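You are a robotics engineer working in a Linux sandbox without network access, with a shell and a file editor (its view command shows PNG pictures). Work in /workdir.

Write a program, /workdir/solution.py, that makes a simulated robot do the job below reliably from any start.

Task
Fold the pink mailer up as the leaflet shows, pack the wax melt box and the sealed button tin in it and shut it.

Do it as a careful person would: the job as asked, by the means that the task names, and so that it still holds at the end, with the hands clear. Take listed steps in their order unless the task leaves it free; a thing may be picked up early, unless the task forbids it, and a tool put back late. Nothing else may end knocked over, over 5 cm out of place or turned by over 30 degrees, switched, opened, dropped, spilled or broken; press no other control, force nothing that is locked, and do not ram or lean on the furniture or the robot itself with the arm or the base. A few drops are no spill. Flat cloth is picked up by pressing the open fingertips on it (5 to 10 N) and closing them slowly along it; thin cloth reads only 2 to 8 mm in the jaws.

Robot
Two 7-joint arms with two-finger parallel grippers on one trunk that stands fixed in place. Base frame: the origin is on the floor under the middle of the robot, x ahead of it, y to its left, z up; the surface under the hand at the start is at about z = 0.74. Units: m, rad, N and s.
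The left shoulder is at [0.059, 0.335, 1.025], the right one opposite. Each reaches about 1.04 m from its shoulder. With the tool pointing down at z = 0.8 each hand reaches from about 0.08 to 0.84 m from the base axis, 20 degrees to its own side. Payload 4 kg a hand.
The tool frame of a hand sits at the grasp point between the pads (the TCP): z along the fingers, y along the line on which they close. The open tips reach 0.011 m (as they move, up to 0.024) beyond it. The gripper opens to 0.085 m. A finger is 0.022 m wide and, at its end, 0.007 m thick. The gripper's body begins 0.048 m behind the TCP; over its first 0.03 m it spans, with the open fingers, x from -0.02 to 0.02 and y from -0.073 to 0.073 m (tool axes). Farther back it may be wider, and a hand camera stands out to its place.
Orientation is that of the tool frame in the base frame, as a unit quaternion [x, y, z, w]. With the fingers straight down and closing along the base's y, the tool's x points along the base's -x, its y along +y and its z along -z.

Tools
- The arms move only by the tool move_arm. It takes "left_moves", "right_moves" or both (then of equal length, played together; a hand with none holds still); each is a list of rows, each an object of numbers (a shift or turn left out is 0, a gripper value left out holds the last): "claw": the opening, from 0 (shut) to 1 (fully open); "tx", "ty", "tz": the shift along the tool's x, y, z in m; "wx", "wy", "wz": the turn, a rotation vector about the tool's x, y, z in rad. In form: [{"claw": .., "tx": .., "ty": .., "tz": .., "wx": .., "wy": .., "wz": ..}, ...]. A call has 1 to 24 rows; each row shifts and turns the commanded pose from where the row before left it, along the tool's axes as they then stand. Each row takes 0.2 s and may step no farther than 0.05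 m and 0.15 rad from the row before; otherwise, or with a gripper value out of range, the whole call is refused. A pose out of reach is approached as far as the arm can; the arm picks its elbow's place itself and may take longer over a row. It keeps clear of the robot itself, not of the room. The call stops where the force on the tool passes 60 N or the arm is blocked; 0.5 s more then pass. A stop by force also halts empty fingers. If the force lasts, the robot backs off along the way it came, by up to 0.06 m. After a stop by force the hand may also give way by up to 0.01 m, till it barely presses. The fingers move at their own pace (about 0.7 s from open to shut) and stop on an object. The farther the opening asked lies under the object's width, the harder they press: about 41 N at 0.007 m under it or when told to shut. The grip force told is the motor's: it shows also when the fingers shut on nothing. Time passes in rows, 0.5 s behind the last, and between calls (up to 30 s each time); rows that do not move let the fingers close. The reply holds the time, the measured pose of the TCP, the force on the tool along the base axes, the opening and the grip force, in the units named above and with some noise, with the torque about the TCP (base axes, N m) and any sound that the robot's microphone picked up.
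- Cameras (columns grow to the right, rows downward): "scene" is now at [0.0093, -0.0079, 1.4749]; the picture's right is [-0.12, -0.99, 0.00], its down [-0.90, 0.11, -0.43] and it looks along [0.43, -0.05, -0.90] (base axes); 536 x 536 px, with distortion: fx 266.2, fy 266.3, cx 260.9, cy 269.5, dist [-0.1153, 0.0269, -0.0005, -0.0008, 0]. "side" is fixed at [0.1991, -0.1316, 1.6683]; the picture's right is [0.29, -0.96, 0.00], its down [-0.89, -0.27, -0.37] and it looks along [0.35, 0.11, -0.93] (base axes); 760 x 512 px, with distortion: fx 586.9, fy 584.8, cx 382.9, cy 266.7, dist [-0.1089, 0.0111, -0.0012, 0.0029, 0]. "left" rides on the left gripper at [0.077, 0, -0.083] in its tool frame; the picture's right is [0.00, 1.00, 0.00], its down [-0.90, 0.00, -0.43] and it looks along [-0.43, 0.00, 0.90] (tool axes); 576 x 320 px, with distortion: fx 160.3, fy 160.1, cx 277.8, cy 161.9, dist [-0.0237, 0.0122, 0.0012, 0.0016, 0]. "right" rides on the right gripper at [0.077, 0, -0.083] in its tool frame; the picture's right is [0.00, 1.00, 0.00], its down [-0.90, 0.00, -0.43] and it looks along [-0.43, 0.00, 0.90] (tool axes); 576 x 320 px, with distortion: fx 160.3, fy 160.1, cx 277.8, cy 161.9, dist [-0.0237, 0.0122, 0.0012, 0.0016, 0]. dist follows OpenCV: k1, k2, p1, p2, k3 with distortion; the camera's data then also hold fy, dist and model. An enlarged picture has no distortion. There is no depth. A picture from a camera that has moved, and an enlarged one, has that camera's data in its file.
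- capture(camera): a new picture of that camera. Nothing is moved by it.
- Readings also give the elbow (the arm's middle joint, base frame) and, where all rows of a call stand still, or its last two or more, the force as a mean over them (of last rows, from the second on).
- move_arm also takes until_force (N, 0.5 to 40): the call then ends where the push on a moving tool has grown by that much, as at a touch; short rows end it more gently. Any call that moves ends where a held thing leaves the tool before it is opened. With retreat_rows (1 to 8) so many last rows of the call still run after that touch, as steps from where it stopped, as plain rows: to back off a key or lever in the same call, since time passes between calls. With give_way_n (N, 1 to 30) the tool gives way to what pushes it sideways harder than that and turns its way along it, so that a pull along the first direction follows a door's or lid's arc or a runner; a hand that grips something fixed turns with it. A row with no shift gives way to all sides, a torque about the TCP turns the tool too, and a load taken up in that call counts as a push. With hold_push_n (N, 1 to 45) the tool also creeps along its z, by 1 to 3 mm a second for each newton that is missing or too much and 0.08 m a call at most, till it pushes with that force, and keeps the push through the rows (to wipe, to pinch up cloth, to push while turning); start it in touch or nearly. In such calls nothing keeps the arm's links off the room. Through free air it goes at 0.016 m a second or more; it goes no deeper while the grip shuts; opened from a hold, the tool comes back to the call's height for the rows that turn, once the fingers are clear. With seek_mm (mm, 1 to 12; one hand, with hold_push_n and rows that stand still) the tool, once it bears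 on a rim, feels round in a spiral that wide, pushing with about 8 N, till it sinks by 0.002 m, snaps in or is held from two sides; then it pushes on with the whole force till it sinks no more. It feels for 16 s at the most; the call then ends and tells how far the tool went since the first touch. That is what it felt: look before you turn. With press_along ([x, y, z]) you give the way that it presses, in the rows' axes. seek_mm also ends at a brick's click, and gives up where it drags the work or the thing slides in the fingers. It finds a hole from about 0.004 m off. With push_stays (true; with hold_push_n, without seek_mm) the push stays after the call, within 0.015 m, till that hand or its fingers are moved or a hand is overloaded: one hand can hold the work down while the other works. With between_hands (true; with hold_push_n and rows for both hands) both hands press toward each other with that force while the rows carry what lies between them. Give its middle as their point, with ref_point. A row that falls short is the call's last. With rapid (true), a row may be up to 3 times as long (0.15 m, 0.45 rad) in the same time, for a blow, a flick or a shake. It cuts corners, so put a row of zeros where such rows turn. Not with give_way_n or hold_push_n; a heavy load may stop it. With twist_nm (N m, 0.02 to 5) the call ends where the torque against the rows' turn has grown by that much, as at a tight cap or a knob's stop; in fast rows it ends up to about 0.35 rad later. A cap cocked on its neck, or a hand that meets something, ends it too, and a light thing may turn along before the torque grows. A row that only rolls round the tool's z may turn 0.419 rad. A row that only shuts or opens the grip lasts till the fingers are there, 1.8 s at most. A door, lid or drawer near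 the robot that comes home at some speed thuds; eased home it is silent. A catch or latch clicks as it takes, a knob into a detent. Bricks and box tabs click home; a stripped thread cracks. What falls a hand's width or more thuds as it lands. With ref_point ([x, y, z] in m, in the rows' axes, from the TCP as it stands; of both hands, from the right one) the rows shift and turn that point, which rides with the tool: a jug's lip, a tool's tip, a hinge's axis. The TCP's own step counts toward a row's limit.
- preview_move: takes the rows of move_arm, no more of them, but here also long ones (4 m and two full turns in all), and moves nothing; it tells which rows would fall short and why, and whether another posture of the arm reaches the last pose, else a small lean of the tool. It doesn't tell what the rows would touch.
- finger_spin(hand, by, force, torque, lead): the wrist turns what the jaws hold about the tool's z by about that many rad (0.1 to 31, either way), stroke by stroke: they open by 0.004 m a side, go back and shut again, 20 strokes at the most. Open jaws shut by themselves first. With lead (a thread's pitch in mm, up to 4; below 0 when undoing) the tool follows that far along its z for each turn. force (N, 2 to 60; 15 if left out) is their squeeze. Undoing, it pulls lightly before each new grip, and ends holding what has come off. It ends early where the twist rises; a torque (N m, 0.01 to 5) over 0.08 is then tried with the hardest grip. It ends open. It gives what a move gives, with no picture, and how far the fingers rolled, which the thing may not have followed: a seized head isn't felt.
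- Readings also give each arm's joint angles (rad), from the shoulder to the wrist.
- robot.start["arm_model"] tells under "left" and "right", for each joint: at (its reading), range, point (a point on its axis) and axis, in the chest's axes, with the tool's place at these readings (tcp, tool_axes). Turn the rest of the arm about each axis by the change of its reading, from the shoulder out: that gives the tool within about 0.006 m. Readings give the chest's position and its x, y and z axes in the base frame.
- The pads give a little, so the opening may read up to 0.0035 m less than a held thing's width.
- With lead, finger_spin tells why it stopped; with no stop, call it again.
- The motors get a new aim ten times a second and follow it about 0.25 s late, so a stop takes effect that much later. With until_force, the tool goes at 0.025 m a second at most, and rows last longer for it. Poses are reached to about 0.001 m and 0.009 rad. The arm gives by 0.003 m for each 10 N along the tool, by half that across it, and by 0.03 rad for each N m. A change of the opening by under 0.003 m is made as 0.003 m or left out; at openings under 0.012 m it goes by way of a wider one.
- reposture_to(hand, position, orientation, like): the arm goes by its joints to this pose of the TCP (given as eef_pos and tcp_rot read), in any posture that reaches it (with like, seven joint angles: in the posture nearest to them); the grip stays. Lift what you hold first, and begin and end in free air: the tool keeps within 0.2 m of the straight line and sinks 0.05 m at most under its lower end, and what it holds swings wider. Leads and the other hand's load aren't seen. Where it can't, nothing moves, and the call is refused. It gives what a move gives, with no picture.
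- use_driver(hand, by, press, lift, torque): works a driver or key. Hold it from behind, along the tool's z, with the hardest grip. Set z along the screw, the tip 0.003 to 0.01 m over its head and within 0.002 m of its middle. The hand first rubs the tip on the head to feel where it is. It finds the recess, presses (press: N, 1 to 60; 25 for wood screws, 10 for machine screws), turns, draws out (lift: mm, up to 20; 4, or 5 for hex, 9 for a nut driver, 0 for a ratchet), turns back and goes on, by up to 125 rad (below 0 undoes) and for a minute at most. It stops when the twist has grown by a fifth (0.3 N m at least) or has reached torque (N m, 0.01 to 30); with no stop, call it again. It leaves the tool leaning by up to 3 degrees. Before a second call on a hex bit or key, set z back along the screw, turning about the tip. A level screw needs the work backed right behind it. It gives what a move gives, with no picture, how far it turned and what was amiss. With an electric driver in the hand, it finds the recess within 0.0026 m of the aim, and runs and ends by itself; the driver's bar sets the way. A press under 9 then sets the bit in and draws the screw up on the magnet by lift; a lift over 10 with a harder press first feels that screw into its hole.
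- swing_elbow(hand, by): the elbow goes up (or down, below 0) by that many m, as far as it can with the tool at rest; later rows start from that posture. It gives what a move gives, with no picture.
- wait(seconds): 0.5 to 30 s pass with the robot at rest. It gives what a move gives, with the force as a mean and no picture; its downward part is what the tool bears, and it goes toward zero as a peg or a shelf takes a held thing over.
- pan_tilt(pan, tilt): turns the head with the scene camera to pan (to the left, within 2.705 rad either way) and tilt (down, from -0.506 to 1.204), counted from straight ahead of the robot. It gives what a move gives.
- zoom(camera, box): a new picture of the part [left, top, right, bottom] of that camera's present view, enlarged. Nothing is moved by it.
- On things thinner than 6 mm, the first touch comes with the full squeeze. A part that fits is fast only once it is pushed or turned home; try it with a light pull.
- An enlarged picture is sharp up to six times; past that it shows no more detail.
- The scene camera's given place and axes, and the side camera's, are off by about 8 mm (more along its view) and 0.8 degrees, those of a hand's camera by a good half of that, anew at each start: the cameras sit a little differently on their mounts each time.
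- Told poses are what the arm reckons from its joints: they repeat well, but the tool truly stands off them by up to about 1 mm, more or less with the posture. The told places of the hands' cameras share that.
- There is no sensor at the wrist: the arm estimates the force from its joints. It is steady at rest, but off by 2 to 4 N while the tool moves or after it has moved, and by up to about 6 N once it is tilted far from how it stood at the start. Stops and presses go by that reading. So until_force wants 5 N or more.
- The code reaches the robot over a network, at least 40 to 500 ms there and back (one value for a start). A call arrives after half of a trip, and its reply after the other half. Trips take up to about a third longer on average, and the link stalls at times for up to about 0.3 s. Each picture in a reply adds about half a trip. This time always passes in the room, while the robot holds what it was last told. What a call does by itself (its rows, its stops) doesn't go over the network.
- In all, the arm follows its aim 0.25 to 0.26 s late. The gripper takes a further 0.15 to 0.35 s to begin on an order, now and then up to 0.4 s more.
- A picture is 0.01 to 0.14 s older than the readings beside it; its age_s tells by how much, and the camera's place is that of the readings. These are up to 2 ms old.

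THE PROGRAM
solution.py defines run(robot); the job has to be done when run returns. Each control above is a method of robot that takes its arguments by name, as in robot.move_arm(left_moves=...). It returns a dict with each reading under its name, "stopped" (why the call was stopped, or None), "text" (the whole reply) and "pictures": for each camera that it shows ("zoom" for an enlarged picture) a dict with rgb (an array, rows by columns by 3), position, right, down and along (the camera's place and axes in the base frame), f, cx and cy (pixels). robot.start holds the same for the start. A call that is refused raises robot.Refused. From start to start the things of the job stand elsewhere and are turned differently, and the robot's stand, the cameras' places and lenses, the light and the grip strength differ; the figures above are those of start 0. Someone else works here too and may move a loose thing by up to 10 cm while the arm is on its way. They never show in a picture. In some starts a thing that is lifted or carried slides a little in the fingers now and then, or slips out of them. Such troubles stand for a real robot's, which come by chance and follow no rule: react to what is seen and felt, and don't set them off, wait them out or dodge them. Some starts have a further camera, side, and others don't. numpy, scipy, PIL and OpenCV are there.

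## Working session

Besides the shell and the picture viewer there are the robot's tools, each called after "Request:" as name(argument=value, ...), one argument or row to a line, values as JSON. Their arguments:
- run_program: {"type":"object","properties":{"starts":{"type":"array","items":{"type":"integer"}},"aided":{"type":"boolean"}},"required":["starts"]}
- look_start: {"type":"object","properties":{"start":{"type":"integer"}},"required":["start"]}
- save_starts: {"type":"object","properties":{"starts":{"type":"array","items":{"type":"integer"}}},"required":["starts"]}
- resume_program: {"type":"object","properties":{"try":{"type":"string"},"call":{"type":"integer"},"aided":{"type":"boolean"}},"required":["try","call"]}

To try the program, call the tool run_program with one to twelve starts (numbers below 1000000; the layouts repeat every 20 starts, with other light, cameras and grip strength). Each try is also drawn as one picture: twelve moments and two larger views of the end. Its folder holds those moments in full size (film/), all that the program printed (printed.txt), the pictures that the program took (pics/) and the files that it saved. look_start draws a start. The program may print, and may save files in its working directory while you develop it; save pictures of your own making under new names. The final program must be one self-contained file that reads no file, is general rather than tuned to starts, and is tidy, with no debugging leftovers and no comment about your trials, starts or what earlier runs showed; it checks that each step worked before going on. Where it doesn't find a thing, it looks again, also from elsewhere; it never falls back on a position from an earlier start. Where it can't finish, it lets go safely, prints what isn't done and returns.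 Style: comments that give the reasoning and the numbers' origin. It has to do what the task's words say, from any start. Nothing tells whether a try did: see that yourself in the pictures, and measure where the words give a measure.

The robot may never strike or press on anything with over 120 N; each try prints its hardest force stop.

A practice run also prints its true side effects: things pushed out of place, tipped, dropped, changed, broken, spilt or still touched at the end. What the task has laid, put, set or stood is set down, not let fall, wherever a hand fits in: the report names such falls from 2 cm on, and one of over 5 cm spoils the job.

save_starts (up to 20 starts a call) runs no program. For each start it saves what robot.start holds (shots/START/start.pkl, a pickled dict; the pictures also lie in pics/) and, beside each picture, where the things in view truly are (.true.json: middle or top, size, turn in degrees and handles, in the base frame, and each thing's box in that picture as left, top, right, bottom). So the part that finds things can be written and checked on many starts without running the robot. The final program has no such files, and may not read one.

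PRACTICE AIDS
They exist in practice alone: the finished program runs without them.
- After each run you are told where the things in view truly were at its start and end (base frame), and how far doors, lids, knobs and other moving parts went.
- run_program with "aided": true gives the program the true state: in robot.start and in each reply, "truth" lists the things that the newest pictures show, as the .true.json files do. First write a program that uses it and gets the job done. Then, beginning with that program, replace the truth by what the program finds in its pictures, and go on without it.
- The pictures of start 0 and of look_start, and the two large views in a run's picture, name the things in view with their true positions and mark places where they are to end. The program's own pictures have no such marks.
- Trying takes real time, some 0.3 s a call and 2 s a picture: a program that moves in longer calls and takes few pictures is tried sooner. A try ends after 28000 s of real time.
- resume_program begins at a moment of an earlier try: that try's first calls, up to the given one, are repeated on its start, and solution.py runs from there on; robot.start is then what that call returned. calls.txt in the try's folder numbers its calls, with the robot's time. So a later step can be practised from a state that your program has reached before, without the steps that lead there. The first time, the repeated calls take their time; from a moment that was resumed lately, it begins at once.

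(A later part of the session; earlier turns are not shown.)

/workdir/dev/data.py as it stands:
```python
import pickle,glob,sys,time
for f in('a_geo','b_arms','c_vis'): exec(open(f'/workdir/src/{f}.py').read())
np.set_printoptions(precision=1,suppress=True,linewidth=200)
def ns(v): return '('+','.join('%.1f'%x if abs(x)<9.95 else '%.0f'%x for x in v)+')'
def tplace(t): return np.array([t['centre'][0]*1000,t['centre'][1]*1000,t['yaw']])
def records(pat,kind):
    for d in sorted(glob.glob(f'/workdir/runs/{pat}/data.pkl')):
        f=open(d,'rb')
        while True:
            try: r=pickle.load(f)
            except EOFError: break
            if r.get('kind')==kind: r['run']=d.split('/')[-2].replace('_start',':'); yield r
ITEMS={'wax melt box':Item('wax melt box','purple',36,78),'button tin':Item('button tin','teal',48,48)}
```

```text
truly, parts that move: pink mailer left front ear turns from 90 (shut) to 0 (open) degrees: -0 at the start, -6.2 to 172 on the way, 89.5 at the end; pink mailer front wall turns from 90 (shut) to 0 (open) degrees: 0 at the start, 0 to 137.9 on the way, 89.9 at the end; pink mailer left outer wall turns from 90 (shut) to 0 (open) degrees: -0 at the start, -1.9 to 90.4 on the way, 89.6 at the end; pink mailer left wall top turns from 90 (shut) to 0 (open) degrees: 0 at the start, 0 to 91.5 on the way, 90 at the end; pink mailer left inner wall turns from 90 (shut) to 0 (open) degrees: 0 at the start, 0 to 111.8 on the way, 89.4 at the end; pink mailer right front ear turns from 90 (shut) to 0 (open) degrees: -0 at the start, -6.2 to 170.7 on the way, 88.8 at the end; pink mailer right lid wing turns from 90 (shut) to 0 (open) degrees: 0 at the start, 0 to 4.5 on the way, 0.8 at the end; pink mailer left back ear turns from 90 (shut) to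 0 (open) degrees: 0 at the start, -18.7 to 165.3 on the way, 89.5 at the end
lock the left wall: the left wall has not locked
lock the left wall: the left wall has not locked
lock the left wall: the left wall has not locked
lock the left wall: the left wall has not locked
Not done: lock the left wall

start 35: the program ran to its end; ended at 827 s after 373 calls; force stops 0; side effects: none; picture: runs/049_start35/film.png
truly, at the start (base frame, m): pink mailer middle [0.528, 0.032, 0.741], turned -115.0 degrees; wax melt box middle [0.719, 0.203, 0.748], turned -75.0 degrees; pink mailer inside top [0.532, 0.03, 0.743], turned -115.0 degrees; sealed button tin middle [0.621, -0.288, 0.748], turned 56.0 degrees; pink mailer right lid wing middle [0.636, -0.136, 0.741], turned to 0.0 degrees (shut 90.0, open 0.0); pink mailer right back ear middle [0.556, -0.106, 0.741], turned to 0.0 degrees (shut 90.0, open 0.0); pink mailer right inner wall middle [0.444, -0.147, 0.741], turned to 0.0 degrees (shut 90.0, open 0.0); pink mailer right wall top middle [0.459, -0.115, 0.741], turned to 0.0 degrees (shut 90.0, open 0.0); pink mailer right outer wall middle [0.475, -0.082, 0.741], turned to -0.0 degrees (shut 90.0, open 0.0); pink mailer lid middle [0.681, -0.04, 0.741], turned to -0.0 degrees (shut 90.0, open 0.0); pink mailer back wall middle [0.605, -0.005, 0.741], turned to -0.0 degrees (shut 90.0, open 0.0); pink mailer tuck flap middle [0.753, -0.074, 0.741], turned to -0.0 degrees (shut 90.0, open 0.0); pink mailer right front ear middle [0.404, -0.035, 0.741], turned to -0.0 degrees (shut 90.0, open 0.0); brass v letter middle [0.64, -0.577, 0.754], turned -90.0 degrees; pink viola blotter middle [0.396, 0.362, 0.754], turned -90.0 degrees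; flower press base middle [0.542, 0.57, 0.772], turned -90.0 degrees
truly, at the end (base frame, m): pink mailer middle [0.453, 0.002, 0.742], turned -91.0 degrees; wax melt box middle [0.455, 0.043, 0.752], turned -180.0 degrees; pink mailer inside top [0.457, 0.002, 0.743], turned -91.0 degrees; sealed button tin middle [0.455, -0.016, 0.752], turned 81.0 degrees; pink viola blotter middle [0.396, 0.362, 0.754], turned -90.0 degrees; corrugated card layer middle [0.479, 0.362, 0.754], turned -90.0 degrees; ribbed drying rack middle [0.52, 0.362, 0.746], turned -90.0 degrees; blue daisy blotter middle [0.562, 0.362, 0.754], turned -90.0 degrees; pink mailer left wall top middle [0.454, 0.092, 0.806], turned to 95.0 degrees (shut 90.0, open 0.0); pink mailer right wall top middle [0.452, -0.089, 0.806], turned to 90.6 degrees (shut 90.0, open 0.0); flower press base middle [0.542, 0.57, 0.772], turned -90.0 degrees; corrugated card layer middle [0.645, 0.362, 0.754], turned -90.0 degrees; pink mailer left front ear middle [0.424, 0.092, 0.773], turned to 89.5 degrees (shut 90.0, open 0.0); pink mailer left outer wall middle [0.454, 0.095, 0.774], turned to 89.6 degrees (shut 90.0, open 0.0); pink mailer right front ear middle [0.422, -0.088, 0.773], turned to 89.5 degrees (shut 90.0, open 0.0); pink mailer right outer wall middle [0.452, -0.092, 0.774], turned to 89.6 degrees (shut 90.0, open 0.0)
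truly, parts that move: pink mailer right lid wing turns from 90 (shut) to 0 (open) degrees: 0 at the start, -5.6 to 172 on the way, 94.2 at the end; pink mailer right back ear turns from 90 (shut) to 0 (open) degrees: 0 at the start, -72.5 to 171.3 on the way, 89.5 at the end; pink mailer right inner wall turns from 90 (shut) to 0 (open) degrees: 0 at the start, 0 to 99.8 on the way, 88.8 at the end; pink mailer right wall top turns from 90 (shut) to 0 (open) degrees: 0 at the start, 0 to 99.5 on the way, 90.6 at the end; pink mailer right outer wall turns from 90 (shut) to 0 (open) degrees: -0 at the start, -0 to 90.4 on the way, 89.6 at the end; pink mailer lid turns from 90 (shut) to 0 (open) degrees: -0 at the start, -59.4 to 91.4 on the way, 91.4 at the end; pink mailer back wall turns from 90 (shut) to 0 (open) degrees: -0 at the start, -0.4 to 160.6 on the way, 91.1 at the end; pink mailer tuck flap turns from 90 (shut) to 0 (open) degrees: -0 at the start, -0 to 122.5 on the way, 88.2 at the end
shut the lid: the lid has not stayed shut
done

start 37: the program ran to its end; ended at 965 s after 481 calls; force stops 0; side effects: none; picture: runs/049_start37/film.png
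truly, at the start (base frame, m): pink mailer middle [0.437, 0.087, 0.741], turned -67.0 degrees; wax melt box middle [0.661, 0.339, 0.748], turned -176.0 degrees; pink mailer inside top [0.441, 0.088, 0.743], turned -67.0 degrees; sealed button tin middle [0.482, -0.255, 0.748], turned -166.0 degrees; pink mailer left back ear middle [0.47, 0.224, 0.741], turned to 0.0 degrees (shut 90.0, open 0.0); pink mailer left lid wing middle [0.551, 0.25, 0.741], turned to 0.0 degrees (shut 90.0, open 0.0); pink mailer left wall top middle [0.374, 0.236, 0.741], turned to 0.0 degrees (shut 90.0, open 0.0); pink mailer left inner wall middle [0.36, 0.269, 0.741], turned to 0.0 degrees (shut 90.0, open 0.0); pink mailer left outer wall middle [0.388, 0.203, 0.741], turned to -0.0 degrees (shut 90.0, open 0.0); pink mailer back wall middle [0.515, 0.12, 0.741], turned to -0.0 degrees (shut 90.0, open 0.0); pink mailer lid middle [0.592, 0.152, 0.741], turned to -0.0 degrees (shut 90.0, open 0.0); pink mailer left front ear middle [0.316, 0.159, 0.741], turned to -0.0 degrees (shut 90.0, open 0.0); pink mailer right inner wall middle [0.513, -0.095, 0.741], turned to 0.0 degrees (shut 90.0, open 0.0); pink mailer right front ear middle [0.404, -0.05, 0.741], turned to -0.0 degrees (shut 90.0, open 0.0); pink mailer right wall top middle [0.5, -0.062, 0.741], turned to 0.0 degrees (shut 90.0, open 0.0); corrugated card layer middle [0.479, 0.512, 0.754], turned -90.0 degrees
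truly, at the end (base frame, m): pink mailer middle [0.457, 0.003, 0.742], turned -90.0 degrees; wax melt box middle [0.46, 0.042, 0.752], turned 0.0 degrees; pink mailer inside top [0.461, 0.003, 0.743], turned -90.0 degrees; sealed button tin middle [0.457, -0.017, 0.752], turned -160.0 degrees; pink viola blotter middle [0.396, 0.512, 0.754], turned -90.0 degrees; corrugated card layer middle [0.479, 0.512, 0.754], turned -90.0 degrees; ribbed drying rack middle [0.521, 0.512, 0.746], turned -90.0 degrees; blue daisy blotter middle [0.562, 0.512, 0.754], turned -90.0 degrees; pink mailer left wall top middle [0.457, 0.093, 0.806], turned to 95.0 degrees (shut 90.0, open 0.0); pink mailer right wall top middle [0.457, -0.087, 0.806], turned to 92.1 degrees (shut 90.0, open 0.0); brass v letter middle [0.64, -0.427, 0.754], turned -90.0 degrees; brass k letter middle [0.64, -0.477, 0.754], turned -90.0 degrees; pink mailer left front ear middle [0.428, 0.093, 0.773], turned to 89.5 degrees (shut 90.0, open 0.0); pink mailer left outer wall middle [0.457, 0.096, 0.774], turned to 89.6 degrees (shut 90.0, open 0.0); pink mailer right front ear middle [0.428, -0.087, 0.773], turned to 89.5 degrees (shut 90.0, open 0.0); pink mailer right outer wall middle [0.457, -0.091, 0.774], turned to 89.6 degrees (shut 90.0, open 0.0)
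truly, parts that move: pink mailer left back ear turns from 90 (shut) to 0 (open) degrees: 0 at the start, -26.7 to 170.7 on the way, 89.5 at the end; pink mailer left lid wing turns from 90 (shut) to 0 (open) degrees: 0 at the start, 0 to 172 on the way, 90.9 at the end; pink mailer left wall top turns from 90 (shut) to 0 (open) degrees: 0 at the start, 0 to 95 on the way, 95 at the end; pink mailer left inner wall turns from 90 (shut) to 0 (open) degrees: 0 at the start, 0 to 110.1 on the way, 85.3 at the end; pink mailer left outer wall turns from 90 (shut) to 0 (open) degrees: -0 at the start, -0.9 to 90.4 on the way, 89.6 at the end; pink mailer back wall turns from 90 (shut) to 0 (open) degrees: -0 at the start, -0.5 to 154.4 on the way, 91.1 at the end; pink mailer lid turns from 90 (shut) to 0 (open) degrees: -0 at the start, -53.2 to 91.5 on the way, 91.5 at the end; pink mailer left front ear turns from 90 (shut) to 0 (open) degrees: -0 at the start, -4.1 to 166 on the way, 89.5 at the end
lock the right wall: the right wall has not locked
pack the wax melt box: it slipped out of the fingers
shut the lid: the lid has not stayed shut
done

start 33: the program ran to its end; ended at 748 s after 396 calls; force stops 0; side effects: none; picture: runs/049_start33/film.png
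truly, at the start (base frame, m): pink mailer middle [0.371, -0.053, 0.741], turned -114.0 degrees; wax melt box middle [0.56, 0.224, 0.748], turned -100.0 degrees; pink mailer inside top [0.375, -0.055, 0.743], turned -114.0 degrees; sealed button tin middle [0.518, -0.306, 0.748], turned 82.0 degrees; pink mailer right lid wing middle [0.482, -0.218, 0.741], turned to 0.0 degrees (shut 90.0, open 0.0); pink mailer right back ear middle [0.402, -0.19, 0.741], turned to 0.0 degrees (shut 90.0, open 0.0); pink mailer left inner wall middle [0.451, 0.127, 0.741], turned to 0.0 degrees (shut 90.0, open 0.0); pink mailer left wall top middle [0.437, 0.095, 0.741], turned to 0.0 degrees (shut 90.0, open 0.0); pink mailer lid middle [0.525, -0.122, 0.741], turned to -0.0 degrees (shut 90.0, open 0.0); pink mailer left outer wall middle [0.423, 0.062, 0.741], turned to -0.0 degrees (shut 90.0, open 0.0); pink mailer tuck flap middle [0.598, -0.154, 0.741], turned to -0.0 degrees (shut 90.0, open 0.0); pink mailer left front ear middle [0.341, 0.084, 0.741], turned to -0.0 degrees (shut 90.0, open 0.0); pink mailer back wall middle [0.449, -0.088, 0.741], turned to -0.0 degrees (shut 90.0, open 0.0); pink mailer right wall top middle [0.306, -0.201, 0.741], turned to 0.0 degrees (shut 90.0, open 0.0); pink mailer right outer wall middle [0.32, -0.168, 0.741], turned to -0.0 degrees (shut 90.0, open 0.0); pink mailer right inner wall middle [0.291, -0.233, 0.741], turned to 0.0 degrees (shut 90.0, open 0.0)
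truly, at the end (base frame, m): pink mailer middle [0.451, 0.002, 0.741], turned -89.0 degrees; wax melt box middle [0.447, 0.044, 0.751], turned -179.0 degrees; pink mailer inside top [0.455, 0.002, 0.743], turned -89.0 degrees; sealed button tin middle [0.451, -0.018, 0.751], turned 100.0 degrees; corrugated card layer middle [0.379, 0.412, 0.754], turned -90.0 degrees; ribbed drying rack middle [0.421, 0.412, 0.746], turned -90.0 degrees; blue daisy blotter middle [0.462, 0.412, 0.754], turned -90.0 degrees; pink viola blotter middle [0.296, 0.412, 0.754], turned -90.0 degrees; corrugated card layer middle [0.545, 0.412, 0.754], turned -90.0 degrees; brass v letter middle [0.54, -0.527, 0.754], turned -90.0 degrees; brass wing nut middle [0.548, 0.548, 0.757], turned -90.0 degrees; pink mailer left wall top middle [0.45, 0.092, 0.806], turned to 92.7 degrees (shut 90.0, open 0.0); brass k letter middle [0.54, -0.577, 0.754], turned -90.0 degrees; pink mailer right wall top middle [0.452, -0.089, 0.806], turned to 94.0 degrees (shut 90.0, open 0.0); flower press base middle [0.442, 0.62, 0.772], turned -90.0 degrees; brass diamond ornament middle [0.606, -0.527, 0.754], turned -90.0 degrees
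truly, parts that move: pink mailer right lid wing turns from 90 (shut) to 0 (open) degrees: 0 at the start, -5.2 to 172 on the way, 88.9 at the end; pink mailer right back ear turns from 90 (shut) to 0 (open) degrees: 0 at the start, -69.8 to 170.4 on the way, 89.5 at the end; pink mailer left inner wall turns from 90 (shut) to 0 (open) degrees: 0 at the start, 0 to 99.5 on the way, 86.6 at the end; pink mailer left wall top turns from 90 (shut) to 0 (open) degrees: 0 at the start, 0 to 98.9 on the way, 92.7 at the end; pink mailer lid turns from 90 (shut) to 0 (open) degrees: -0 at the start, -58.3 to 91.4 on the way, 91.4 at the end; pink mailer left outer wall turns from 90 (shut) to 0 (open) degrees: -0 at the start, -0 to 90.4 on the way, 89.6 at the end; pink mailer tuck flap turns from 90 (shut) to 0 (open) degrees: -0 at the start, -0.3 to 120.4 on the way, 88.2 at the end; pink mailer left front ear turns from 90 (shut) to 0 (open) degrees: -0 at the start, -5 to 170.4 on the way, 89.5 at the end
fold the wings: the right wing has not stayed folded
done

start 26: the program ran to its end; ended at 750 s after 392 calls; force stops 0; side effects: none; picture: runs/049_start26/film.png
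truly, at the start (base frame, m): pink mailer middle [0.438, 0.03, 0.741], turned -75.0 degrees; wax melt box middle [0.508, 0.25, 0.748], turned -140.0 degrees; pink mailer inside top [0.442, 0.031, 0.743], turned -75.0 degrees; sealed button tin middle [0.485, -0.26, 0.748], turned 30.0 degrees; pink mailer right inner wall middle [0.489, -0.16, 0.741], turned to 0.0 degrees (shut 90.0, open 0.0); pink mailer right wall top middle [0.48, -0.126, 0.741], turned to 0.0 degrees (shut 90.0, open 0.0); pink mailer right outer wall middle [0.471, -0.091, 0.741], turned to -0.0 degrees (shut 90.0, open 0.0); pink mailer right back ear middle [0.548, -0.057, 0.741], turned to 0.0 degrees (shut 90.0, open 0.0); pink mailer right front ear middle [0.387, -0.101, 0.741], turned to -0.0 degrees (shut 90.0, open 0.0); pink mailer left outer wall middle [0.405, 0.152, 0.741], turned to -0.0 degrees (shut 90.0, open 0.0); pink mailer left wall top middle [0.395, 0.187, 0.741], turned to 0.0 degrees (shut 90.0, open 0.0); pink mailer right lid wing middle [0.628, -0.028, 0.741], turned to 0.0 degrees (shut 90.0, open 0.0); pink mailer left back ear middle [0.489, 0.161, 0.741], turned to 0.0 degrees (shut 90.0, open 0.0); pink mailer left inner wall middle [0.386, 0.221, 0.741], turned to 0.0 degrees (shut 90.0, open 0.0); pink mailer left front ear middle [0.327, 0.118, 0.741], turned to -0.0 degrees (shut 90.0, open 0.0); pink mailer left lid wing middle [0.572, 0.177, 0.741], turned to 0.0 degrees (shut 90.0, open 0.0)
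truly, at the end (base frame, m): pink mailer middle [0.455, 0.0, 0.741], turned -90.0 degrees; wax melt box middle [0.453, 0.043, 0.751], turned -179.0 degrees; pink mailer inside top [0.459, 0.0, 0.743], turned -90.0 degrees; sealed button tin middle [0.454, -0.019, 0.751], turned 41.0 degrees; pink viola blotter middle [0.346, 0.412, 0.754], turned -90.0 degrees; corrugated card layer middle [0.429, 0.412, 0.754], turned -90.0 degrees; ribbed drying rack middle [0.47, 0.412, 0.746], turned -90.0 degrees; blue daisy blotter middle [0.512, 0.412, 0.754], turned -90.0 degrees; corrugated card layer middle [0.595, 0.412, 0.754], turned -90.0 degrees; pink mailer left wall top middle [0.455, 0.091, 0.806], turned to 93.3 degrees (shut 90.0, open 0.0); pink mailer right wall top middle [0.454, -0.09, 0.806], turned to 93.7 degrees (shut 90.0, open 0.0); brass v letter middle [0.59, -0.527, 0.754], turned -90.0 degrees; flower press base middle [0.492, 0.62, 0.772], turned -90.0 degrees; brass wing nut middle [0.598, 0.548, 0.757], turned -90.0 degrees; pink mailer left front ear middle [0.426, 0.091, 0.773], turned to 89.5 degrees (shut 90.0, open 0.0); pink mailer right front ear middle [0.424, -0.089, 0.773], turned to 89.5 degrees (shut 90.0, open 0.0)
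truly, parts that move: pink mailer right inner wall turns from 90 (shut) to 0 (open) degrees: 0 at the start, 0 to 109.5 on the way, 85.7 at the end; pink mailer right wall top turns from 90 (shut) to 0 (open) degrees: 0 at the start, 0 to 99.4 on the way, 93.7 at the end; pink mailer right outer wall turns from 90 (shut) to 0 (open) degrees: -0 at the start, -0 to 90.4 on the way, 89.6 at the end; pink mailer right back ear turns from 90 (shut) to 0 (open) degrees: 0 at the start, -55.9 to 167 on the way, 89.5 at the end; pink mailer right front ear turns from 90 (shut) to 0 (open) degrees: -0 at the start, -4.1 to 168.8 on the way, 89.5 at the end; pink mailer left outer wall turns from 90 (shut) to 0 (open) degrees: -0 at the start, -0.8 to 90.4 on the way, 89.6 at the end; pink mailer left wall top turns from 90 (shut) to 0 (open) degrees: 0 at the start, 0 to 94.4 on the way, 93.3 at the end; pink mailer right lid wing turns from 90 (shut) to 0 (open) degrees: 0 at the start, -5.8 to 172 on the way, 89.1 at the end
fold the wings: the right wing has not stayed folded
done

start 23: the program ran to its end; ended at 916 s after 388 calls; force stops 0; side effects: none; picture: runs/049_start23/film.png
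truly, at the start (base frame, m): pink mailer middle [0.534, -0.122, 0.741], turned -59.0 degrees; wax melt box middle [0.531, 0.214, 0.748], turned -172.0 degrees; pink mailer inside top [0.537, -0.12, 0.743], turned -59.0 degrees; sealed button tin middle [0.631, -0.386, 0.748], turned 19.0 degrees; pink mailer left inner wall middle [0.432, 0.047, 0.741], turned to 0.0 degrees (shut 90.0, open 0.0); pink mailer left wall top middle [0.45, 0.017, 0.741], turned to 0.0 degrees (shut 90.0, open 0.0); pink mailer left outer wall middle [0.469, -0.014, 0.741], turned to -0.0 degrees (shut 90.0, open 0.0); pink mailer left back ear middle [0.547, 0.018, 0.741], turned to 0.0 degrees (shut 90.0, open 0.0); pink mailer right front ear middle [0.52, -0.262, 0.741], turned to -0.0 degrees (shut 90.0, open 0.0); pink mailer left front ear middle [0.404, -0.068, 0.741], turned to -0.0 degrees (shut 90.0, open 0.0); pink mailer right inner wall middle [0.635, -0.291, 0.741], turned to 0.0 degrees (shut 90.0, open 0.0); pink mailer right wall top middle [0.617, -0.261, 0.741], turned to 0.0 degrees (shut 90.0, open 0.0); pink mailer right outer wall middle [0.599, -0.23, 0.741], turned to -0.0 degrees (shut 90.0, open 0.0); pink mailer left lid wing middle [0.623, 0.055, 0.741], turned to 0.0 degrees (shut 90.0, open 0.0); pink mailer back wall middle [0.607, -0.078, 0.741], turned to -0.0 degrees (shut 90.0, open 0.0); pink mailer front wall middle [0.461, -0.166, 0.741], turned to 0.0 degrees (shut 90.0, open 0.0)
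truly, at the end (base frame, m): pink mailer middle [0.453, 0.002, 0.741], turned -89.0 degrees; wax melt box middle [0.457, 0.042, 0.751], turned 1.0 degrees; pink mailer inside top [0.457, 0.002, 0.743], turned -89.0 degrees; sealed button tin middle [0.456, -0.017, 0.751], turned 55.0 degrees; pink viola blotter middle [0.396, 0.362, 0.754], turned -90.0 degrees; corrugated card layer middle [0.479, 0.362, 0.754], turned -90.0 degrees; ribbed drying rack middle [0.521, 0.362, 0.746], turned -90.0 degrees; blue daisy blotter middle [0.562, 0.362, 0.754], turned -90.0 degrees; pink mailer left wall top middle [0.452, 0.093, 0.806], turned to 93.0 degrees (shut 90.0, open 0.0); flower press base middle [0.542, 0.57, 0.772], turned -90.0 degrees; pink mailer right wall top middle [0.455, -0.088, 0.806], turned to 94.1 degrees (shut 90.0, open 0.0); corrugated card layer middle [0.645, 0.362, 0.754], turned -90.0 degrees; pink mailer left front ear middle [0.423, 0.092, 0.773], turned to 89.5 degrees (shut 90.0, open 0.0); pink mailer left outer wall middle [0.452, 0.096, 0.774], turned to 89.6 degrees (shut 90.0, open 0.0); pink mailer right front ear middle [0.425, -0.088, 0.773], turned to 89.5 degrees (shut 90.0, open 0.0); pink mailer right outer wall middle [0.455, -0.091, 0.774], turned to 89.6 degrees (shut 90.0, open 0.0)
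truly, parts that move: pink mailer left inner wall turns from 90 (shut) to 0 (open) degrees: 0 at the start, -0.1 to 99.7 on the way, 86.3 at the end; pink mailer left wall top turns from 90 (shut) to 0 (open) degrees: 0 at the start, -0.1 to 99.3 on the way, 93 at the end; pink mailer left outer wall turns from 90 (shut) to 0 (open) degrees: -0 at the start, -0.1 to 90.4 on the way, 89.6 at the end; pink mailer left back ear turns from 90 (shut) to 0 (open) degrees: 0 at the start, -38.7 to 172 on the way, 89.5 at the end; pink mailer right front ear turns from 90 (shut) to 0 (open) degrees: -0 at the start, -6.3 to 168.5 on the way, 89.5 at the end; pink mailer left front ear turns from 90 (shut) to 0 (open) degrees: -0 at the start, -6.3 to 164.5 on the way, 89.5 at the end; pink mailer right inner wall turns from 90 (shut) to 0 (open) degrees: 0 at the start, 0 to 99.6 on the way, 85.5 at the end; pink mailer right wall top turns from 90 (shut) to 0 (open) degrees: 0 at the start, -0.1 to 99.5 on the way, 94.1 at the end
fold the wings: the right wing has not stayed folded
done

start 21: the program ran to its end; ended at 829 s after 372 calls; force stops 0; side effects: none; picture: runs/049_start21/film.png
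truly, at the start (base frame, m): pink mailer middle [0.338, -0.014, 0.741], turned -67.0 degrees; wax melt box middle [0.642, 0.285, 0.748], turned -62.0 degrees; pink mailer inside top [0.342, -0.013, 0.743], turned -67.0 degrees; sealed button tin middle [0.59, -0.238, 0.748], turned -53.0 degrees; pink mailer left lid wing middle [0.453, 0.148, 0.741], turned to 0.0 degrees (shut 90.0, open 0.0); pink mailer left back ear middle [0.372, 0.122, 0.741], turned to 0.0 degrees (shut 90.0, open 0.0); pink mailer right wall top middle [0.4, -0.164, 0.741], turned to 0.0 degrees (shut 90.0, open 0.0); pink mailer right inner wall middle [0.414, -0.196, 0.741], turned to 0.0 degrees (shut 90.0, open 0.0); pink mailer right outer wall middle [0.386, -0.131, 0.741], turned to -0.0 degrees (shut 90.0, open 0.0); pink mailer right back ear middle [0.459, -0.087, 0.741], turned to 0.0 degrees (shut 90.0, open 0.0); pink mailer tuck flap middle [0.567, 0.081, 0.741], turned to -0.0 degrees (shut 90.0, open 0.0); pink mailer lid middle [0.494, 0.05, 0.741], turned to -0.0 degrees (shut 90.0, open 0.0); blue daisy blotter middle [0.462, 0.462, 0.754], turned -90.0 degrees; pink mailer right front ear middle [0.304, -0.151, 0.741], turned to -0.0 degrees (shut 90.0, open 0.0); corrugated card layer middle [0.545, 0.462, 0.754], turned -90.0 degrees; pink mailer right lid wing middle [0.534, -0.047, 0.741], turned to 0.0 degrees (shut 90.0, open 0.0)
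truly, at the end (base frame, m): pink mailer middle [0.454, 0.003, 0.742], turned -90.0 degrees; wax melt box middle [0.457, 0.049, 0.752], turned 178.0 degrees; pink mailer inside top [0.458, 0.003, 0.743], turned -90.0 degrees; sealed button tin middle [0.461, -0.003, 0.751], turned -26.0 degrees; corrugated card layer middle [0.379, 0.462, 0.754], turned -90.0 degrees; ribbed drying rack middle [0.421, 0.462, 0.746], turned -90.0 degrees; blue daisy blotter middle [0.462, 0.462, 0.754], turned -90.0 degrees; pink viola blotter middle [0.296, 0.462, 0.754], turned -90.0 degrees; corrugated card layer middle [0.545, 0.462, 0.754], turned -90.0 degrees; brass v letter middle [0.54, -0.477, 0.754], turned -90.0 degrees; brass k letter middle [0.54, -0.527, 0.754], turned -90.0 degrees; brass diamond ornament middle [0.606, -0.477, 0.754], turned -90.0 degrees; pink mailer left wall top middle [0.455, 0.093, 0.806], turned to 94.9 degrees (shut 90.0, open 0.0); pink mailer right wall top middle [0.453, -0.087, 0.806], turned to 92.8 degrees (shut 90.0, open 0.0); brass e letter middle [0.606, -0.527, 0.754], turned -90.0 degrees; brass wing nut middle [0.548, 0.598, 0.757], turned -90.0 degrees
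truly, parts that move: pink mailer left lid wing turns from 90 (shut) to 0 (open) degrees: 0 at the start, 0 to 172 on the way, 88.9 at the end; pink mailer left back ear turns from 90 (shut) to 0 (open) degrees: 0 at the start, -41.3 to 168.1 on the way, 89.5 at the end; pink mailer right wall top turns from 90 (shut) to 0 (open) degrees: 0 at the start, 0 to 99.4 on the way, 92.8 at the end; pink mailer right inner wall turns from 90 (shut) to 0 (open) degrees: 0 at the start, 0 to 102.3 on the way, 86.6 at the end; pink mailer right outer wall turns from 90 (shut) to 0 (open) degrees: -0 at the start, -0 to 90.4 on the way, 89.6 at the end; pink mailer right back ear turns from 90 (shut) to 0 (open) degrees: 0 at the start, -73.9 to 168.3 on the way, 89.5 at the end; pink mailer tuck flap turns from 90 (shut) to 0 (open) degrees: -0 at the start, -0 to 119.6 on the way, 88.2 at the end; pink mailer lid turns from 90 (shut) to 0 (open) degrees: -0 at the start, -59.9 to 91.4 on the way, 91.4 at the end
pack the wax melt box: the fingers did not close on the wax melt box
crease the flap: sabotage
done

start 24: the program ran to its end; ended at 727 s after 352 calls; force stops 0; side effects: none; picture: runs/049_start24/film.png
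truly, at the start (base frame, m): pink mailer middle [0.476, 0.083, 0.741], turned -75.0 degrees; wax melt box middle [0.698, 0.323, 0.748], turned 172.0 degrees; pink mailer inside top [0.48, 0.084, 0.743], turned -75.0 degrees; sealed button tin middle [0.749, -0.236, 0.748], turned -143.0 degrees; corrugated card layer middle [0.479, 0.462, 0.754], turned -90.0 degrees; blue daisy blotter middle [0.562, 0.462, 0.754], turned -90.0 degrees; ribbed drying rack middle [0.521, 0.462, 0.746], turned -90.0 degrees; pink mailer left inner wall middle [0.423, 0.273, 0.741], turned to 0.0 degrees (shut 90.0, open 0.0); pink mailer right inner wall middle [0.528, -0.107, 0.741], turned to 0.0 degrees (shut 90.0, open 0.0); pink viola blotter middle [0.396, 0.462, 0.754], turned -90.0 degrees; pink mailer left back ear middle [0.526, 0.214, 0.741], turned to 0.0 degrees (shut 90.0, open 0.0); corrugated card layer middle [0.645, 0.462, 0.754], turned -90.0 degrees; pink mailer left wall top middle [0.433, 0.239, 0.741], turned to 0.0 degrees (shut 90.0, open 0.0); pink mailer right wall top middle [0.519, -0.073, 0.741], turned to 0.0 degrees (shut 90.0, open 0.0); pink mailer left lid wing middle [0.61, 0.229, 0.741], turned to 0.0 degrees (shut 90.0, open 0.0); pink mailer left outer wall middle [0.442, 0.204, 0.741], turned to -0.0 degrees (shut 90.0, open 0.0)
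truly, at the end (base frame, m): pink mailer middle [0.452, 0.002, 0.742], turned -91.0 degrees; wax melt box middle [0.456, 0.044, 0.752], turned 2.0 degrees; pink mailer inside top [0.456, 0.002, 0.743], turned -91.0 degrees; sealed button tin middle [0.453, -0.017, 0.752], turned -122.0 degrees; pink viola blotter middle [0.396, 0.462, 0.754], turned -90.0 degrees; corrugated card layer middle [0.479, 0.462, 0.754], turned -90.0 degrees; ribbed drying rack middle [0.521, 0.462, 0.746], turned -90.0 degrees; blue daisy blotter middle [0.562, 0.462, 0.754], turned -90.0 degrees; pink mailer left wall top middle [0.453, 0.092, 0.806], turned to 95.0 degrees (shut 90.0, open 0.0); pink mailer right wall top middle [0.451, -0.088, 0.806], turned to 92.8 degrees (shut 90.0, open 0.0); brass v letter middle [0.64, -0.477, 0.754], turned -90.0 degrees; pink mailer left front ear middle [0.423, 0.093, 0.773], turned to 89.5 degrees (shut 90.0, open 0.0); corrugated card layer middle [0.645, 0.462, 0.754], turned -90.0 degrees; pink mailer left outer wall middle [0.453, 0.096, 0.774], turned to 89.6 degrees (shut 90.0, open 0.0); pink mailer right front ear middle [0.421, -0.088, 0.773], turned to 89.5 degrees (shut 90.0, open 0.0); pink mailer right outer wall middle [0.451, -0.091, 0.774], turned to 89.6 degrees (shut 90.0, open 0.0)
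truly, parts that move: pink mailer left inner wall turns from 90 (shut) to 0 (open) degrees: 0 at the start, 0 to 107.3 on the way, 85.4 at the end; pink mailer right inner wall turns from 90 (shut) to 0 (open) degrees: 0 at the start, 0 to 104 on the way, 86.5 at the end; pink mailer left back ear turns from 90 (shut) to 0 (open) degrees: 0 at the start, -31.8 to 170.7 on the way, 89.5 at the end; pink mailer left wall top turns from 90 (shut) to 0 (open) degrees: 0 at the start, 0 to 98.8 on the way, 95 at the end; pink mailer right wall top turns from 90 (shut) to 0 (open) degrees: 0 at the start, 0 to 99.3 on the way, 92.8 at the end; pink mailer left lid wing turns from 90 (shut) to 0 (open) degrees: 0 at the start, 0 to 172 on the way, 127 at the end; pink mailer left outer wall turns from 90 (shut) to 0 (open) degrees: -0 at the start, -1.2 to 90.4 on the way, 89.6 at the end; pink mailer left front ear turns from 90 (shut) to 0 (open) degrees: -0 at the start, -4.6 to 166.7 on the way, 89.5 at the end
crease the flap: sabotage
done

start 12: the program ran to its end; ended at 694 s after 349 calls; force stops 0; side effects: none; picture: runs/049_start12/film.png
truly, at the start (base frame, m): pink mailer middle [0.364, -0.053, 0.741], turned -56.0 degrees; wax melt box middle [0.627, 0.231, 0.748], turned 97.0 degrees; pink mailer inside top [0.367, -0.051, 0.743], turned -56.0 degrees; sealed button tin middle [0.611, -0.244, 0.748], turned -10.0 degrees; pink mailer right inner wall middle [0.473, -0.217, 0.741], turned to 0.0 degrees (shut 90.0, open 0.0); pink mailer right wall top middle [0.454, -0.188, 0.741], turned to 0.0 degrees (shut 90.0, open 0.0); pink mailer right outer wall middle [0.434, -0.158, 0.741], turned to -0.0 degrees (shut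 90.0, open 0.0); pink mailer right back ear middle [0.496, -0.101, 0.741], turned to 0.0 degrees (shut 90.0, open 0.0); pink mailer right front ear middle [0.357, -0.194, 0.741], turned to -0.0 degrees (shut 90.0, open 0.0); pink mailer right lid wing middle [0.563, -0.048, 0.741], turned to 0.0 degrees (shut 90.0, open 0.0); pink mailer left lid wing middle [0.445, 0.128, 0.741], turned to 0.0 degrees (shut 90.0, open 0.0); pink mailer back wall middle [0.435, -0.006, 0.741], turned to -0.0 degrees (shut 90.0, open 0.0); pink mailer left back ear middle [0.371, 0.087, 0.741], turned to 0.0 degrees (shut 90.0, open 0.0); pink mailer front wall middle [0.293, -0.1, 0.741], turned to -0.0 degrees (shut 90.0, open 0.0); pink mailer lid middle [0.504, 0.04, 0.741], turned to -0.0 degrees (shut 90.0, open 0.0); pink mailer tuck flap middle [0.57, 0.084, 0.741], turned to -0.0 degrees (shut 90.0, open 0.0)
truly, at the end (base frame, m): pink mailer middle [0.454, 0.0, 0.741], turned -90.0 degrees; wax melt box middle [0.456, 0.04, 0.751], turned 1.0 degrees; pink mailer inside top [0.458, 0.0, 0.743], turned -90.0 degrees; sealed button tin middle [0.456, -0.019, 0.751], turned 10.0 degrees; corrugated card layer middle [0.379, 0.362, 0.754], turned -90.0 degrees; ribbed drying rack middle [0.421, 0.362, 0.746], turned -90.0 degrees; blue daisy blotter middle [0.462, 0.362, 0.754], turned -90.0 degrees; pink viola blotter middle [0.296, 0.362, 0.754], turned -90.0 degrees; corrugated card layer middle [0.545, 0.362, 0.754], turned -90.0 degrees; brass wing nut middle [0.548, 0.498, 0.757], turned -90.0 degrees; flower press base middle [0.442, 0.57, 0.772], turned -90.0 degrees; pink mailer right wall top middle [0.454, -0.091, 0.806], turned to 92.0 degrees (shut 90.0, open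 0.0); pink mailer left wall top middle [0.455, 0.09, 0.806], turned to 93.2 degrees (shut 90.0, open 0.0); brass v letter middle [0.54, -0.577, 0.754], turned -90.0 degrees; hardware block middle [0.548, 0.57, 0.747], turned -90.0 degrees; pink mailer left front ear middle [0.425, 0.09, 0.773], turned to 89.5 degrees (shut 90.0, open 0.0)
truly, parts that move: pink mailer right inner wall turns from 90 (shut) to 0 (open) degrees: 0 at the start, 0 to 109.7 on the way, 87.3 at the end; pink mailer right wall top turns from 90 (shut) to 0 (open) degrees: 0 at the start, 0 to 99.5 on the way, 92 at the end; pink mailer right outer wall turns from 90 (shut) to 0 (open) degrees: -0 at the start, -0 to 90.4 on the way, 89.6 at the end; pink mailer right back ear turns from 90 (shut) to 0 (open) degrees: 0 at the start, -66.5 to 169.1 on the way, 89.5 at the end; pink mailer right front ear turns from 90 (shut) to 0 (open) degrees: -0 at the start, -7.2 to 169.2 on the way, 89.5 at the end; pink mailer right lid wing turns from 90 (shut) to 0 (open) degrees: 0 at the start, -5.4 to 172 on the way, 90.5 at the end; pink mailer left lid wing turns from 90 (shut) to 0 (open) degrees: 0 at the start, 0 to 172 on the way, 90.1 at the end; pink mailer back wall turns from 90 (shut) to 0 (open) degrees: -0 at the start, -0.5 to 158.7 on the way, 91.1 at the end
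crease the flap: sabotage
done

start 19: the program ran to its end; ended at 754 s after 357 calls; force stops 0; side effects: none; picture: runs/049_start19/film.png
truly, at the start (base frame, m): pink mailer middle [0.409, 0.027, 0.741], turned -87.0 degrees; wax melt box middle [0.651, 0.19, 0.748], turned -160.0 degrees; pink mailer inside top [0.413, 0.027, 0.743], turned -87.0 degrees; sealed button tin middle [0.527, -0.171, 0.748], turned -35.0 degrees; pink mailer left back ear middle [0.486, 0.144, 0.741], turned to 0.0 degrees (shut 90.0, open 0.0); pink mailer left lid wing middle [0.571, 0.142, 0.741], turned to 0.0 degrees (shut 90.0, open 0.0); pink mailer left wall top middle [0.4, 0.189, 0.741], turned to 0.0 degrees (shut 90.0, open 0.0); pink mailer left outer wall middle [0.402, 0.153, 0.741], turned to -0.0 degrees (shut 90.0, open 0.0); pink mailer left inner wall middle [0.398, 0.224, 0.741], turned to 0.0 degrees (shut 90.0, open 0.0); pink mailer right back ear middle [0.499, -0.081, 0.741], turned to 0.0 degrees (shut 90.0, open 0.0); pink mailer right inner wall middle [0.42, -0.17, 0.741], turned to 0.0 degrees (shut 90.0, open 0.0); pink mailer right wall top middle [0.418, -0.135, 0.741], turned to 0.0 degrees (shut 90.0, open 0.0); pink mailer back wall middle [0.494, 0.032, 0.741], turned to -0.0 degrees (shut 90.0, open 0.0); pink mailer right lid wing middle [0.583, -0.07, 0.741], turned to 0.0 degrees (shut 90.0, open 0.0); pink mailer right outer wall middle [0.416, -0.099, 0.741], turned to -0.0 degrees (shut 90.0, open 0.0); pink mailer lid middle [0.577, 0.036, 0.741], turned to -0.0 degrees (shut 90.0, open 0.0)
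truly, at the end (base frame, m): pink mailer middle [0.455, 0.001, 0.741], turned -90.0 degrees; wax melt box middle [0.453, 0.044, 0.751], turned -179.0 degrees; pink mailer inside top [0.459, 0.001, 0.743], turned -90.0 degrees; sealed button tin middle [0.455, -0.018, 0.751], turned -32.0 degrees; corrugated card layer middle [0.429, 0.412, 0.754], turned -90.0 degrees; pink viola blotter middle [0.346, 0.412, 0.754], turned -90.0 degrees; ribbed drying rack middle [0.471, 0.412, 0.746], turned -90.0 degrees; blue daisy blotter middle [0.512, 0.412, 0.754], turned -90.0 degrees; corrugated card layer middle [0.595, 0.412, 0.754], turned -90.0 degrees; pink mailer left wall top middle [0.455, 0.092, 0.806], turned to 93.3 degrees (shut 90.0, open 0.0); brass v letter middle [0.59, -0.527, 0.754], turned -90.0 degrees; pink mailer right wall top middle [0.455, -0.089, 0.806], turned to 92.8 degrees (shut 90.0, open 0.0); flower press base middle [0.492, 0.62, 0.772], turned -90.0 degrees; brass wing nut middle [0.598, 0.548, 0.757], turned -90.0 degrees; pink mailer left front ear middle [0.425, 0.091, 0.773], turned to 89.5 degrees (shut 90.0, open 0.0); pink mailer left outer wall middle [0.455, 0.095, 0.774], turned to 89.6 degrees (shut 90.0, open 0.0)
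truly, parts that move: pink mailer left back ear turns from 90 (shut) to 0 (open) degrees: 0 at the start, -40.2 to 169.2 on the way, 89.5 at the end; pink mailer left lid wing turns from 90 (shut) to 0 (open) degrees: 0 at the start, 0 to 172 on the way, 90.8 at the end; pink mailer left wall top turns from 90 (shut) to 0 (open) degrees: 0 at the start, 0 to 99.3 on the way, 93.3 at the end; pink mailer left outer wall turns from 90 (shut) to 0 (open) degrees: -0 at the start, -0.4 to 90.4 on the way, 89.6 at the end; pink mailer left inner wall turns from 90 (shut) to 0 (open) degrees: 0 at the start, 0 to 99.2 on the way, 86.1 at the end; pink mailer right back ear turns from 90 (shut) to 0 (open) degrees: 0 at the start, -72.5 to 167.4 on the way, 89.5 at the end; pink mailer right inner wall turns from 90 (shut) to 0 (open) degrees: 0 at the start, 0 to 112.3 on the way, 86.6 at the end; pink mailer right wall top turns from 90 (shut) to 0 (open) degrees: 0 at the start, 0 to 99.4 on the way, 92.8 at the end
crease the flap: sabotage
done
```

```bash
cd /workdir; for s in 16 29; do echo "== $s"; sed -n '/^3 fold/,$p' runs/049_start$s/log.txt | cut -c1-190; done; echo == 37; sed -n '/^6 lock/,/^8 /p' runs/049_start37/log.txt | cut -c1-190; echo == 24; sed -n '/^11 /,$p' runs/049_start24/log.txt | cut -c1-190; echo == 21;  sed -n '/^8 /,/^10 /p' runs/049_start21/log.txt | cut -c1-190; cat dev/f.py dev/tw.py
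```

```text
== 16
3 fold the back wall @102 164s
  108 M(384,-12,-90) err(0.3,1.0,-0.3)  
  130 M(456,1.8,-90) err(-0.5,0.8,-0.3) back=85/82 [Lbe -14] [Rbe -14]  
4 fold the right ears @130 231s
  144 M(455,1.5,-90) err(-0.6,0.5,-0.2) back=77/76 Rbe=93/86 Rfe=87/88 [Lbe -14]  
5 fold the left ears @144 259s
  166 M(458,2.4,-90) err(-0.2,1.4,-0.5) back=78/76 Lbe=90/84 Lfe=89/90  
6 lock the left wall @166 315s
  168 nudge 
  224 M(460,3.6,-91) err(0.5,2.6,0.2) back=82/80 Louter=50/50 [Linner 72] [Ltop 38]  
PRINT lock the left wall: the left wall has not locked
  224 withdraw 
  237 M(461,2.3,-90) err(-0.4,1.3,-0.3) [front 74] [Linner 71] lid-22  
  240 nudge 
   257> stopped in row 3 (left hand): the held thing left the tool; the commanded pose is now the 
   266> stopped in row 3 (left hand): the held thing left the tool; the commanded pose is now the 
   277> stopped in row 3 (left hand): the held thing left the tool; the commanded pose is now the 
   286> stopped in row 3 (left hand): the held thing left the tool; the commanded pose is now the 
   288> stopped in row 3 (left hand): the held thing left the tool; the commanded pose is now the 
  301 M(463,6.6,-90) err(1.0,2.6,0.2) back=82/80 Louter=44/43 [Linner 72] [Ltop 38]  
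PRINT lock the left wall: the left wall has not locked
  301 withdraw 
  314 M(462,5.6,-89) err(-0.0,2.6,-0.3) [front 74] [Linner 72] lid-23  
  317 nudge 
  373 M(461,4.0,-89) err(0.5,2.0,-0.4) back=82/80 Louter=51/50 [Linner 72] [Ltop 39]  
PRINT lock the left wall: the left wall has not locked
  373 withdraw 
  386 M(462,2.4,-89) err(0.1,1.4,-0.8) [front 74] [Linner 72] lid-23  
  389 nudge 
   406> stopped in row 3 (left hand): the held thing left the tool; the commanded pose is now the 
   416> stopped in row 3 (left hand): the held thing left the tool; the commanded pose is now the 
   425> stopped in row 3 (left hand): the held thing left the tool; the commanded pose is now the 
   436> stopped in row 3 (left hand): the held thing left the tool; the commanded pose is now the 
  449 M(463,5.4,-88) err(0.9,2.4,-0.2) back=81/80 Louter=49/48 [Linner 73] [Ltop 38]  
PRINT lock the left wall: the left wall has not locked
  449 withdraw 
PRINT Not done: lock the left wall
== 29
3 fold the back wall @97 160s
  103 M(394,-25,-89) err(0.3,-0.6,-0.0)  
  125 M(454,-0.0,-90) err(0.8,-1.0,-0.3) back=87/86 [Lbe -19] [Rbe -19] lid-22  
4 fold the right ears @125 230s
  139 M(454,0.0,-90) err(-0.2,-1.0,0.0) back=78/76 Rbe=92/86 Rfe=87/89 [Lbe -19]  
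5 fold the left ears @139 258s
  161 M(454,1.8,-90) err(0.3,0.8,0.4) back=78/77 Lbe=87/86 Lfe=89/90  
6 lock the left wall @161 313s
  163 nudge 
   180> stopped in row 3 (left hand): the held thing left the tool; the commanded pose is now the 
   182> stopped in row 3 (left hand): the held thing left the tool; the commanded pose is now the 
   201> stopped in row 3 (left hand): the held thing left the tool; the commanded pose is now the 
   218> heard: click, click
  222 M(454,2.3,-89) err(1.2,0.3,-0.1) back=89/88 Louter=89/90 lid-24  
PRINT lock the left wall: the left wall has not locked
  222 withdraw 
  235 M(453,2.5,-89) err(0.3,0.5,-0.3) lid-24  
  238 nudge 
   256> stopped in row 3 (left hand): the held thing left the tool; the commanded pose is now the 
   266> stopped in row 3 (left hand): the held thing left the tool; the commanded pose is now the 
  296 M(455,2.8,-89) err(0.3,0.8,0.3) back=92/90 Louter=89/90 lid-24  
PRINT lock the left wall: the left wall has not locked
  296 withdraw 
  309 M(454,3.1,-89) err(-0.6,0.1,0.0) lid-25  
  312 nudge 
   357> stopped in row 3 (left hand): the held thing left the tool; the commanded pose is now the 
  369 M(454,2.9,-88) err(0.7,0.9,0.5) back=92/90 Louter=89/90 lid-25  
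PRINT lock the left wall: the left wall has not locked
  369 withdraw 
  382 M(453,2.9,-89) err(-0.1,-0.1,0.3) lid-25  
  385 nudge 
   411> stopped in row 3 (left hand): the held thing left the tool; the commanded pose is now the 
   431> stopped in row 3 (left hand): the held thing left the tool; the commanded pose is now the 
  443 M(453,4.0,-88) err(0.0,1.0,0.8) back=92/90 Louter=90/90 lid-25  
PRINT lock the left wall: the left wall has not locked
  443 withdraw 
PRINT Not done: lock the left wall
== 37
6 lock the left wall @141 290s
  143 nudge 
   160> stopped in row 3 (left hand): the held thing left the tool; the commanded pose is now the 
   163> heard: click, click
  172 M(454,2.2,-90) err(1.6,-0.8,0.1) back=89/88 Louter=90/90 lid-26  
7 lock the right wall @172 347s
  235 M(458,4.5,-90) err(0.9,-1.5,0.2) back=89/88 Router=2/0 [Rfe 81] [Rinner 0] [Rtop 1]  
PRINT lock the right wall: the right wall has not locked
  235 withdraw 
  248 M(457,4.2,-89) err(0.4,-1.8,0.5) [Rfe 81] lid-27  
  259 M(458,5.4,-89) err(1.5,-0.6,-0.5) back=89/88 Rbe=101/83? Rfe=88/93 [Rinner 0] [Rtop 1]  
   275> stopped in row 3 (right hand): the held thing left the tool; the commanded pose is now the
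   277> heard: click, click
  287 M(457,5.0,-89) err(0.4,-2.0,-0.2) back=91/88? Router=91/90  
8 pack the wax melt box @287 561s
== 24
11 fold the wings @295 580s
  305 M(454,2.5,-90) err(1.2,1.5,-0.2) lid=-26/-26? Rwing=93/1?  
  324 M(455,-0.3,-90) err(1.8,-1.3,0.1) lid=-26/-26? Lwing=100/1?  
12 shut the lid @324 652s
   340> stopped in row 3 (left hand): the held thing left the tool; the commanded pose is now the 
  349 M(454,1.5,-91) err(1.6,-0.5,0.2) lid=87/-26? flap=83/-0? [Lwing 127]  
end @352 727s
PRINT done
== 21
8 pack the wax melt box @202 447s
  210 wax true(642,285,-62) z8 err(3.2,-2.5,-1.8)
  211 M(451,-0.1,-92) err(0.1,-1.1,-0.6)  
  213 wax true(642,285,-62) z8 err(0.2,0.8,-1.8)
  215 wax true(660,342,-66) z9 None
PRINT pack the wax melt box: the fingers did not close on the wax melt box
  218 withdraw 
  225 wax true(665,359,-66) z8 err(3.2,-3.1,-1.2)
  226 M(451,-0.2,-92) err(0.2,-1.2,-0.6)  
  228 wax true(665,359,-66) z8 err(0.1,0.9,-0.7)
  230 wax true(665,359,-66) z8 err(0.2,-0.2,-0.1)
  241 M(452,-0.1,-91) err(0.5,-1.1,-0.5) lid-31  
  242 wax true(452,20,179) z11 err(2.1,-0.7,-1.7)
  242 push_aside 
  250 M(452,4.8,-92) err(-0.0,-1.2,-0.7) lid-31  
  251 wax true(454,46,178) z11 err(2.6,-0.8,-1.0)
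9 pack the button tin @252 540s
  255 but true(590,-238,-53) z8 err(-2.8,0.1,0.0)
  256 M(452,4.8,-92) err(-0.4,-1.2,-0.7)  
  258 but true(590,-238,-53) z8 err(0.8,-1.4,0.0)
  260 but true(590,-238,-53) z8 err(0.4,-1.2,0.0)
  271 M(452,5.2,-92) err(-0.2,-0.8,-0.8) lid-31  
  272 but true(449,-14,-35) z11 err(0.9,-0.5,-0.0)
10 crease the flap @273 571s
exec(open('/workdir/dev/data.py').read())
pat,step,a,b=sys.argv[1],int(sys.argv[2]),int(sys.argv[3]),int(sys.argv[4]); hands=sys.argv[5] if len(sys.argv)>5 else 'lr'
R={}
for r in records(pat,'move'):
    if r['step']==step: R.setdefault(r['run'],[]).append(r)
for k,v in R.items():
    print(k,' '.join(''.join(h[0]+'(%.0f,%.0f,%.0f)'%(-r['F'][h][1],r['F'][h][0],r['F'][h][2]) for h in('left','right') if h[0] in hands) for r in v[a:b]))
"""tw.py PAT STEPWORD "dict(ranges)" : replay measures with other ranges"""
exec(open('/workdir/dev/data.py').read()); exec(open('/workdir/src/d_job.py').read())
def short(k): return k.replace('right ','R').replace('left ','L').replace('front ear','fe').replace('back ear','be')
last=None
for r in records(sys.argv[1],'measure'):
    if not r['ranges'] or sys.argv[2] not in r['step']: continue
    j=Job.__new__(Job); j.arms=type('A',(),{})(); j.place,j.folds=r['before'][0].copy(),dict(r['before'][1]); j.holder=r['holder']; vs=[View(*a) for a in r['views']]; it=iter(vs[1:])
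    j.scene_view=lambda:vs[0]; j.hand_view=lambda s:next(it); t0=time.time(); e=''; R=r['ranges']; R=eval(sys.argv[3])
    try: j.measure([0]*(len(vs)-1),**R)
    except Failed as x: e=x
    T=r['truth']; d=j.place-tplace(T['pink mailer']); d[2]=wrap(d[2])
    if r['run']!=last: last=r['run']; print('\n'+last,end=' ')
    print(r['call'],ns(d),*[f"{short(k)}={j.folds[k]:.0f}"+(f"/{T[k]['now']:.0f}" if k in r['fresh'] else '') for k in R],e,'%.0fs'%(time.time()-t0),end='; ')
```

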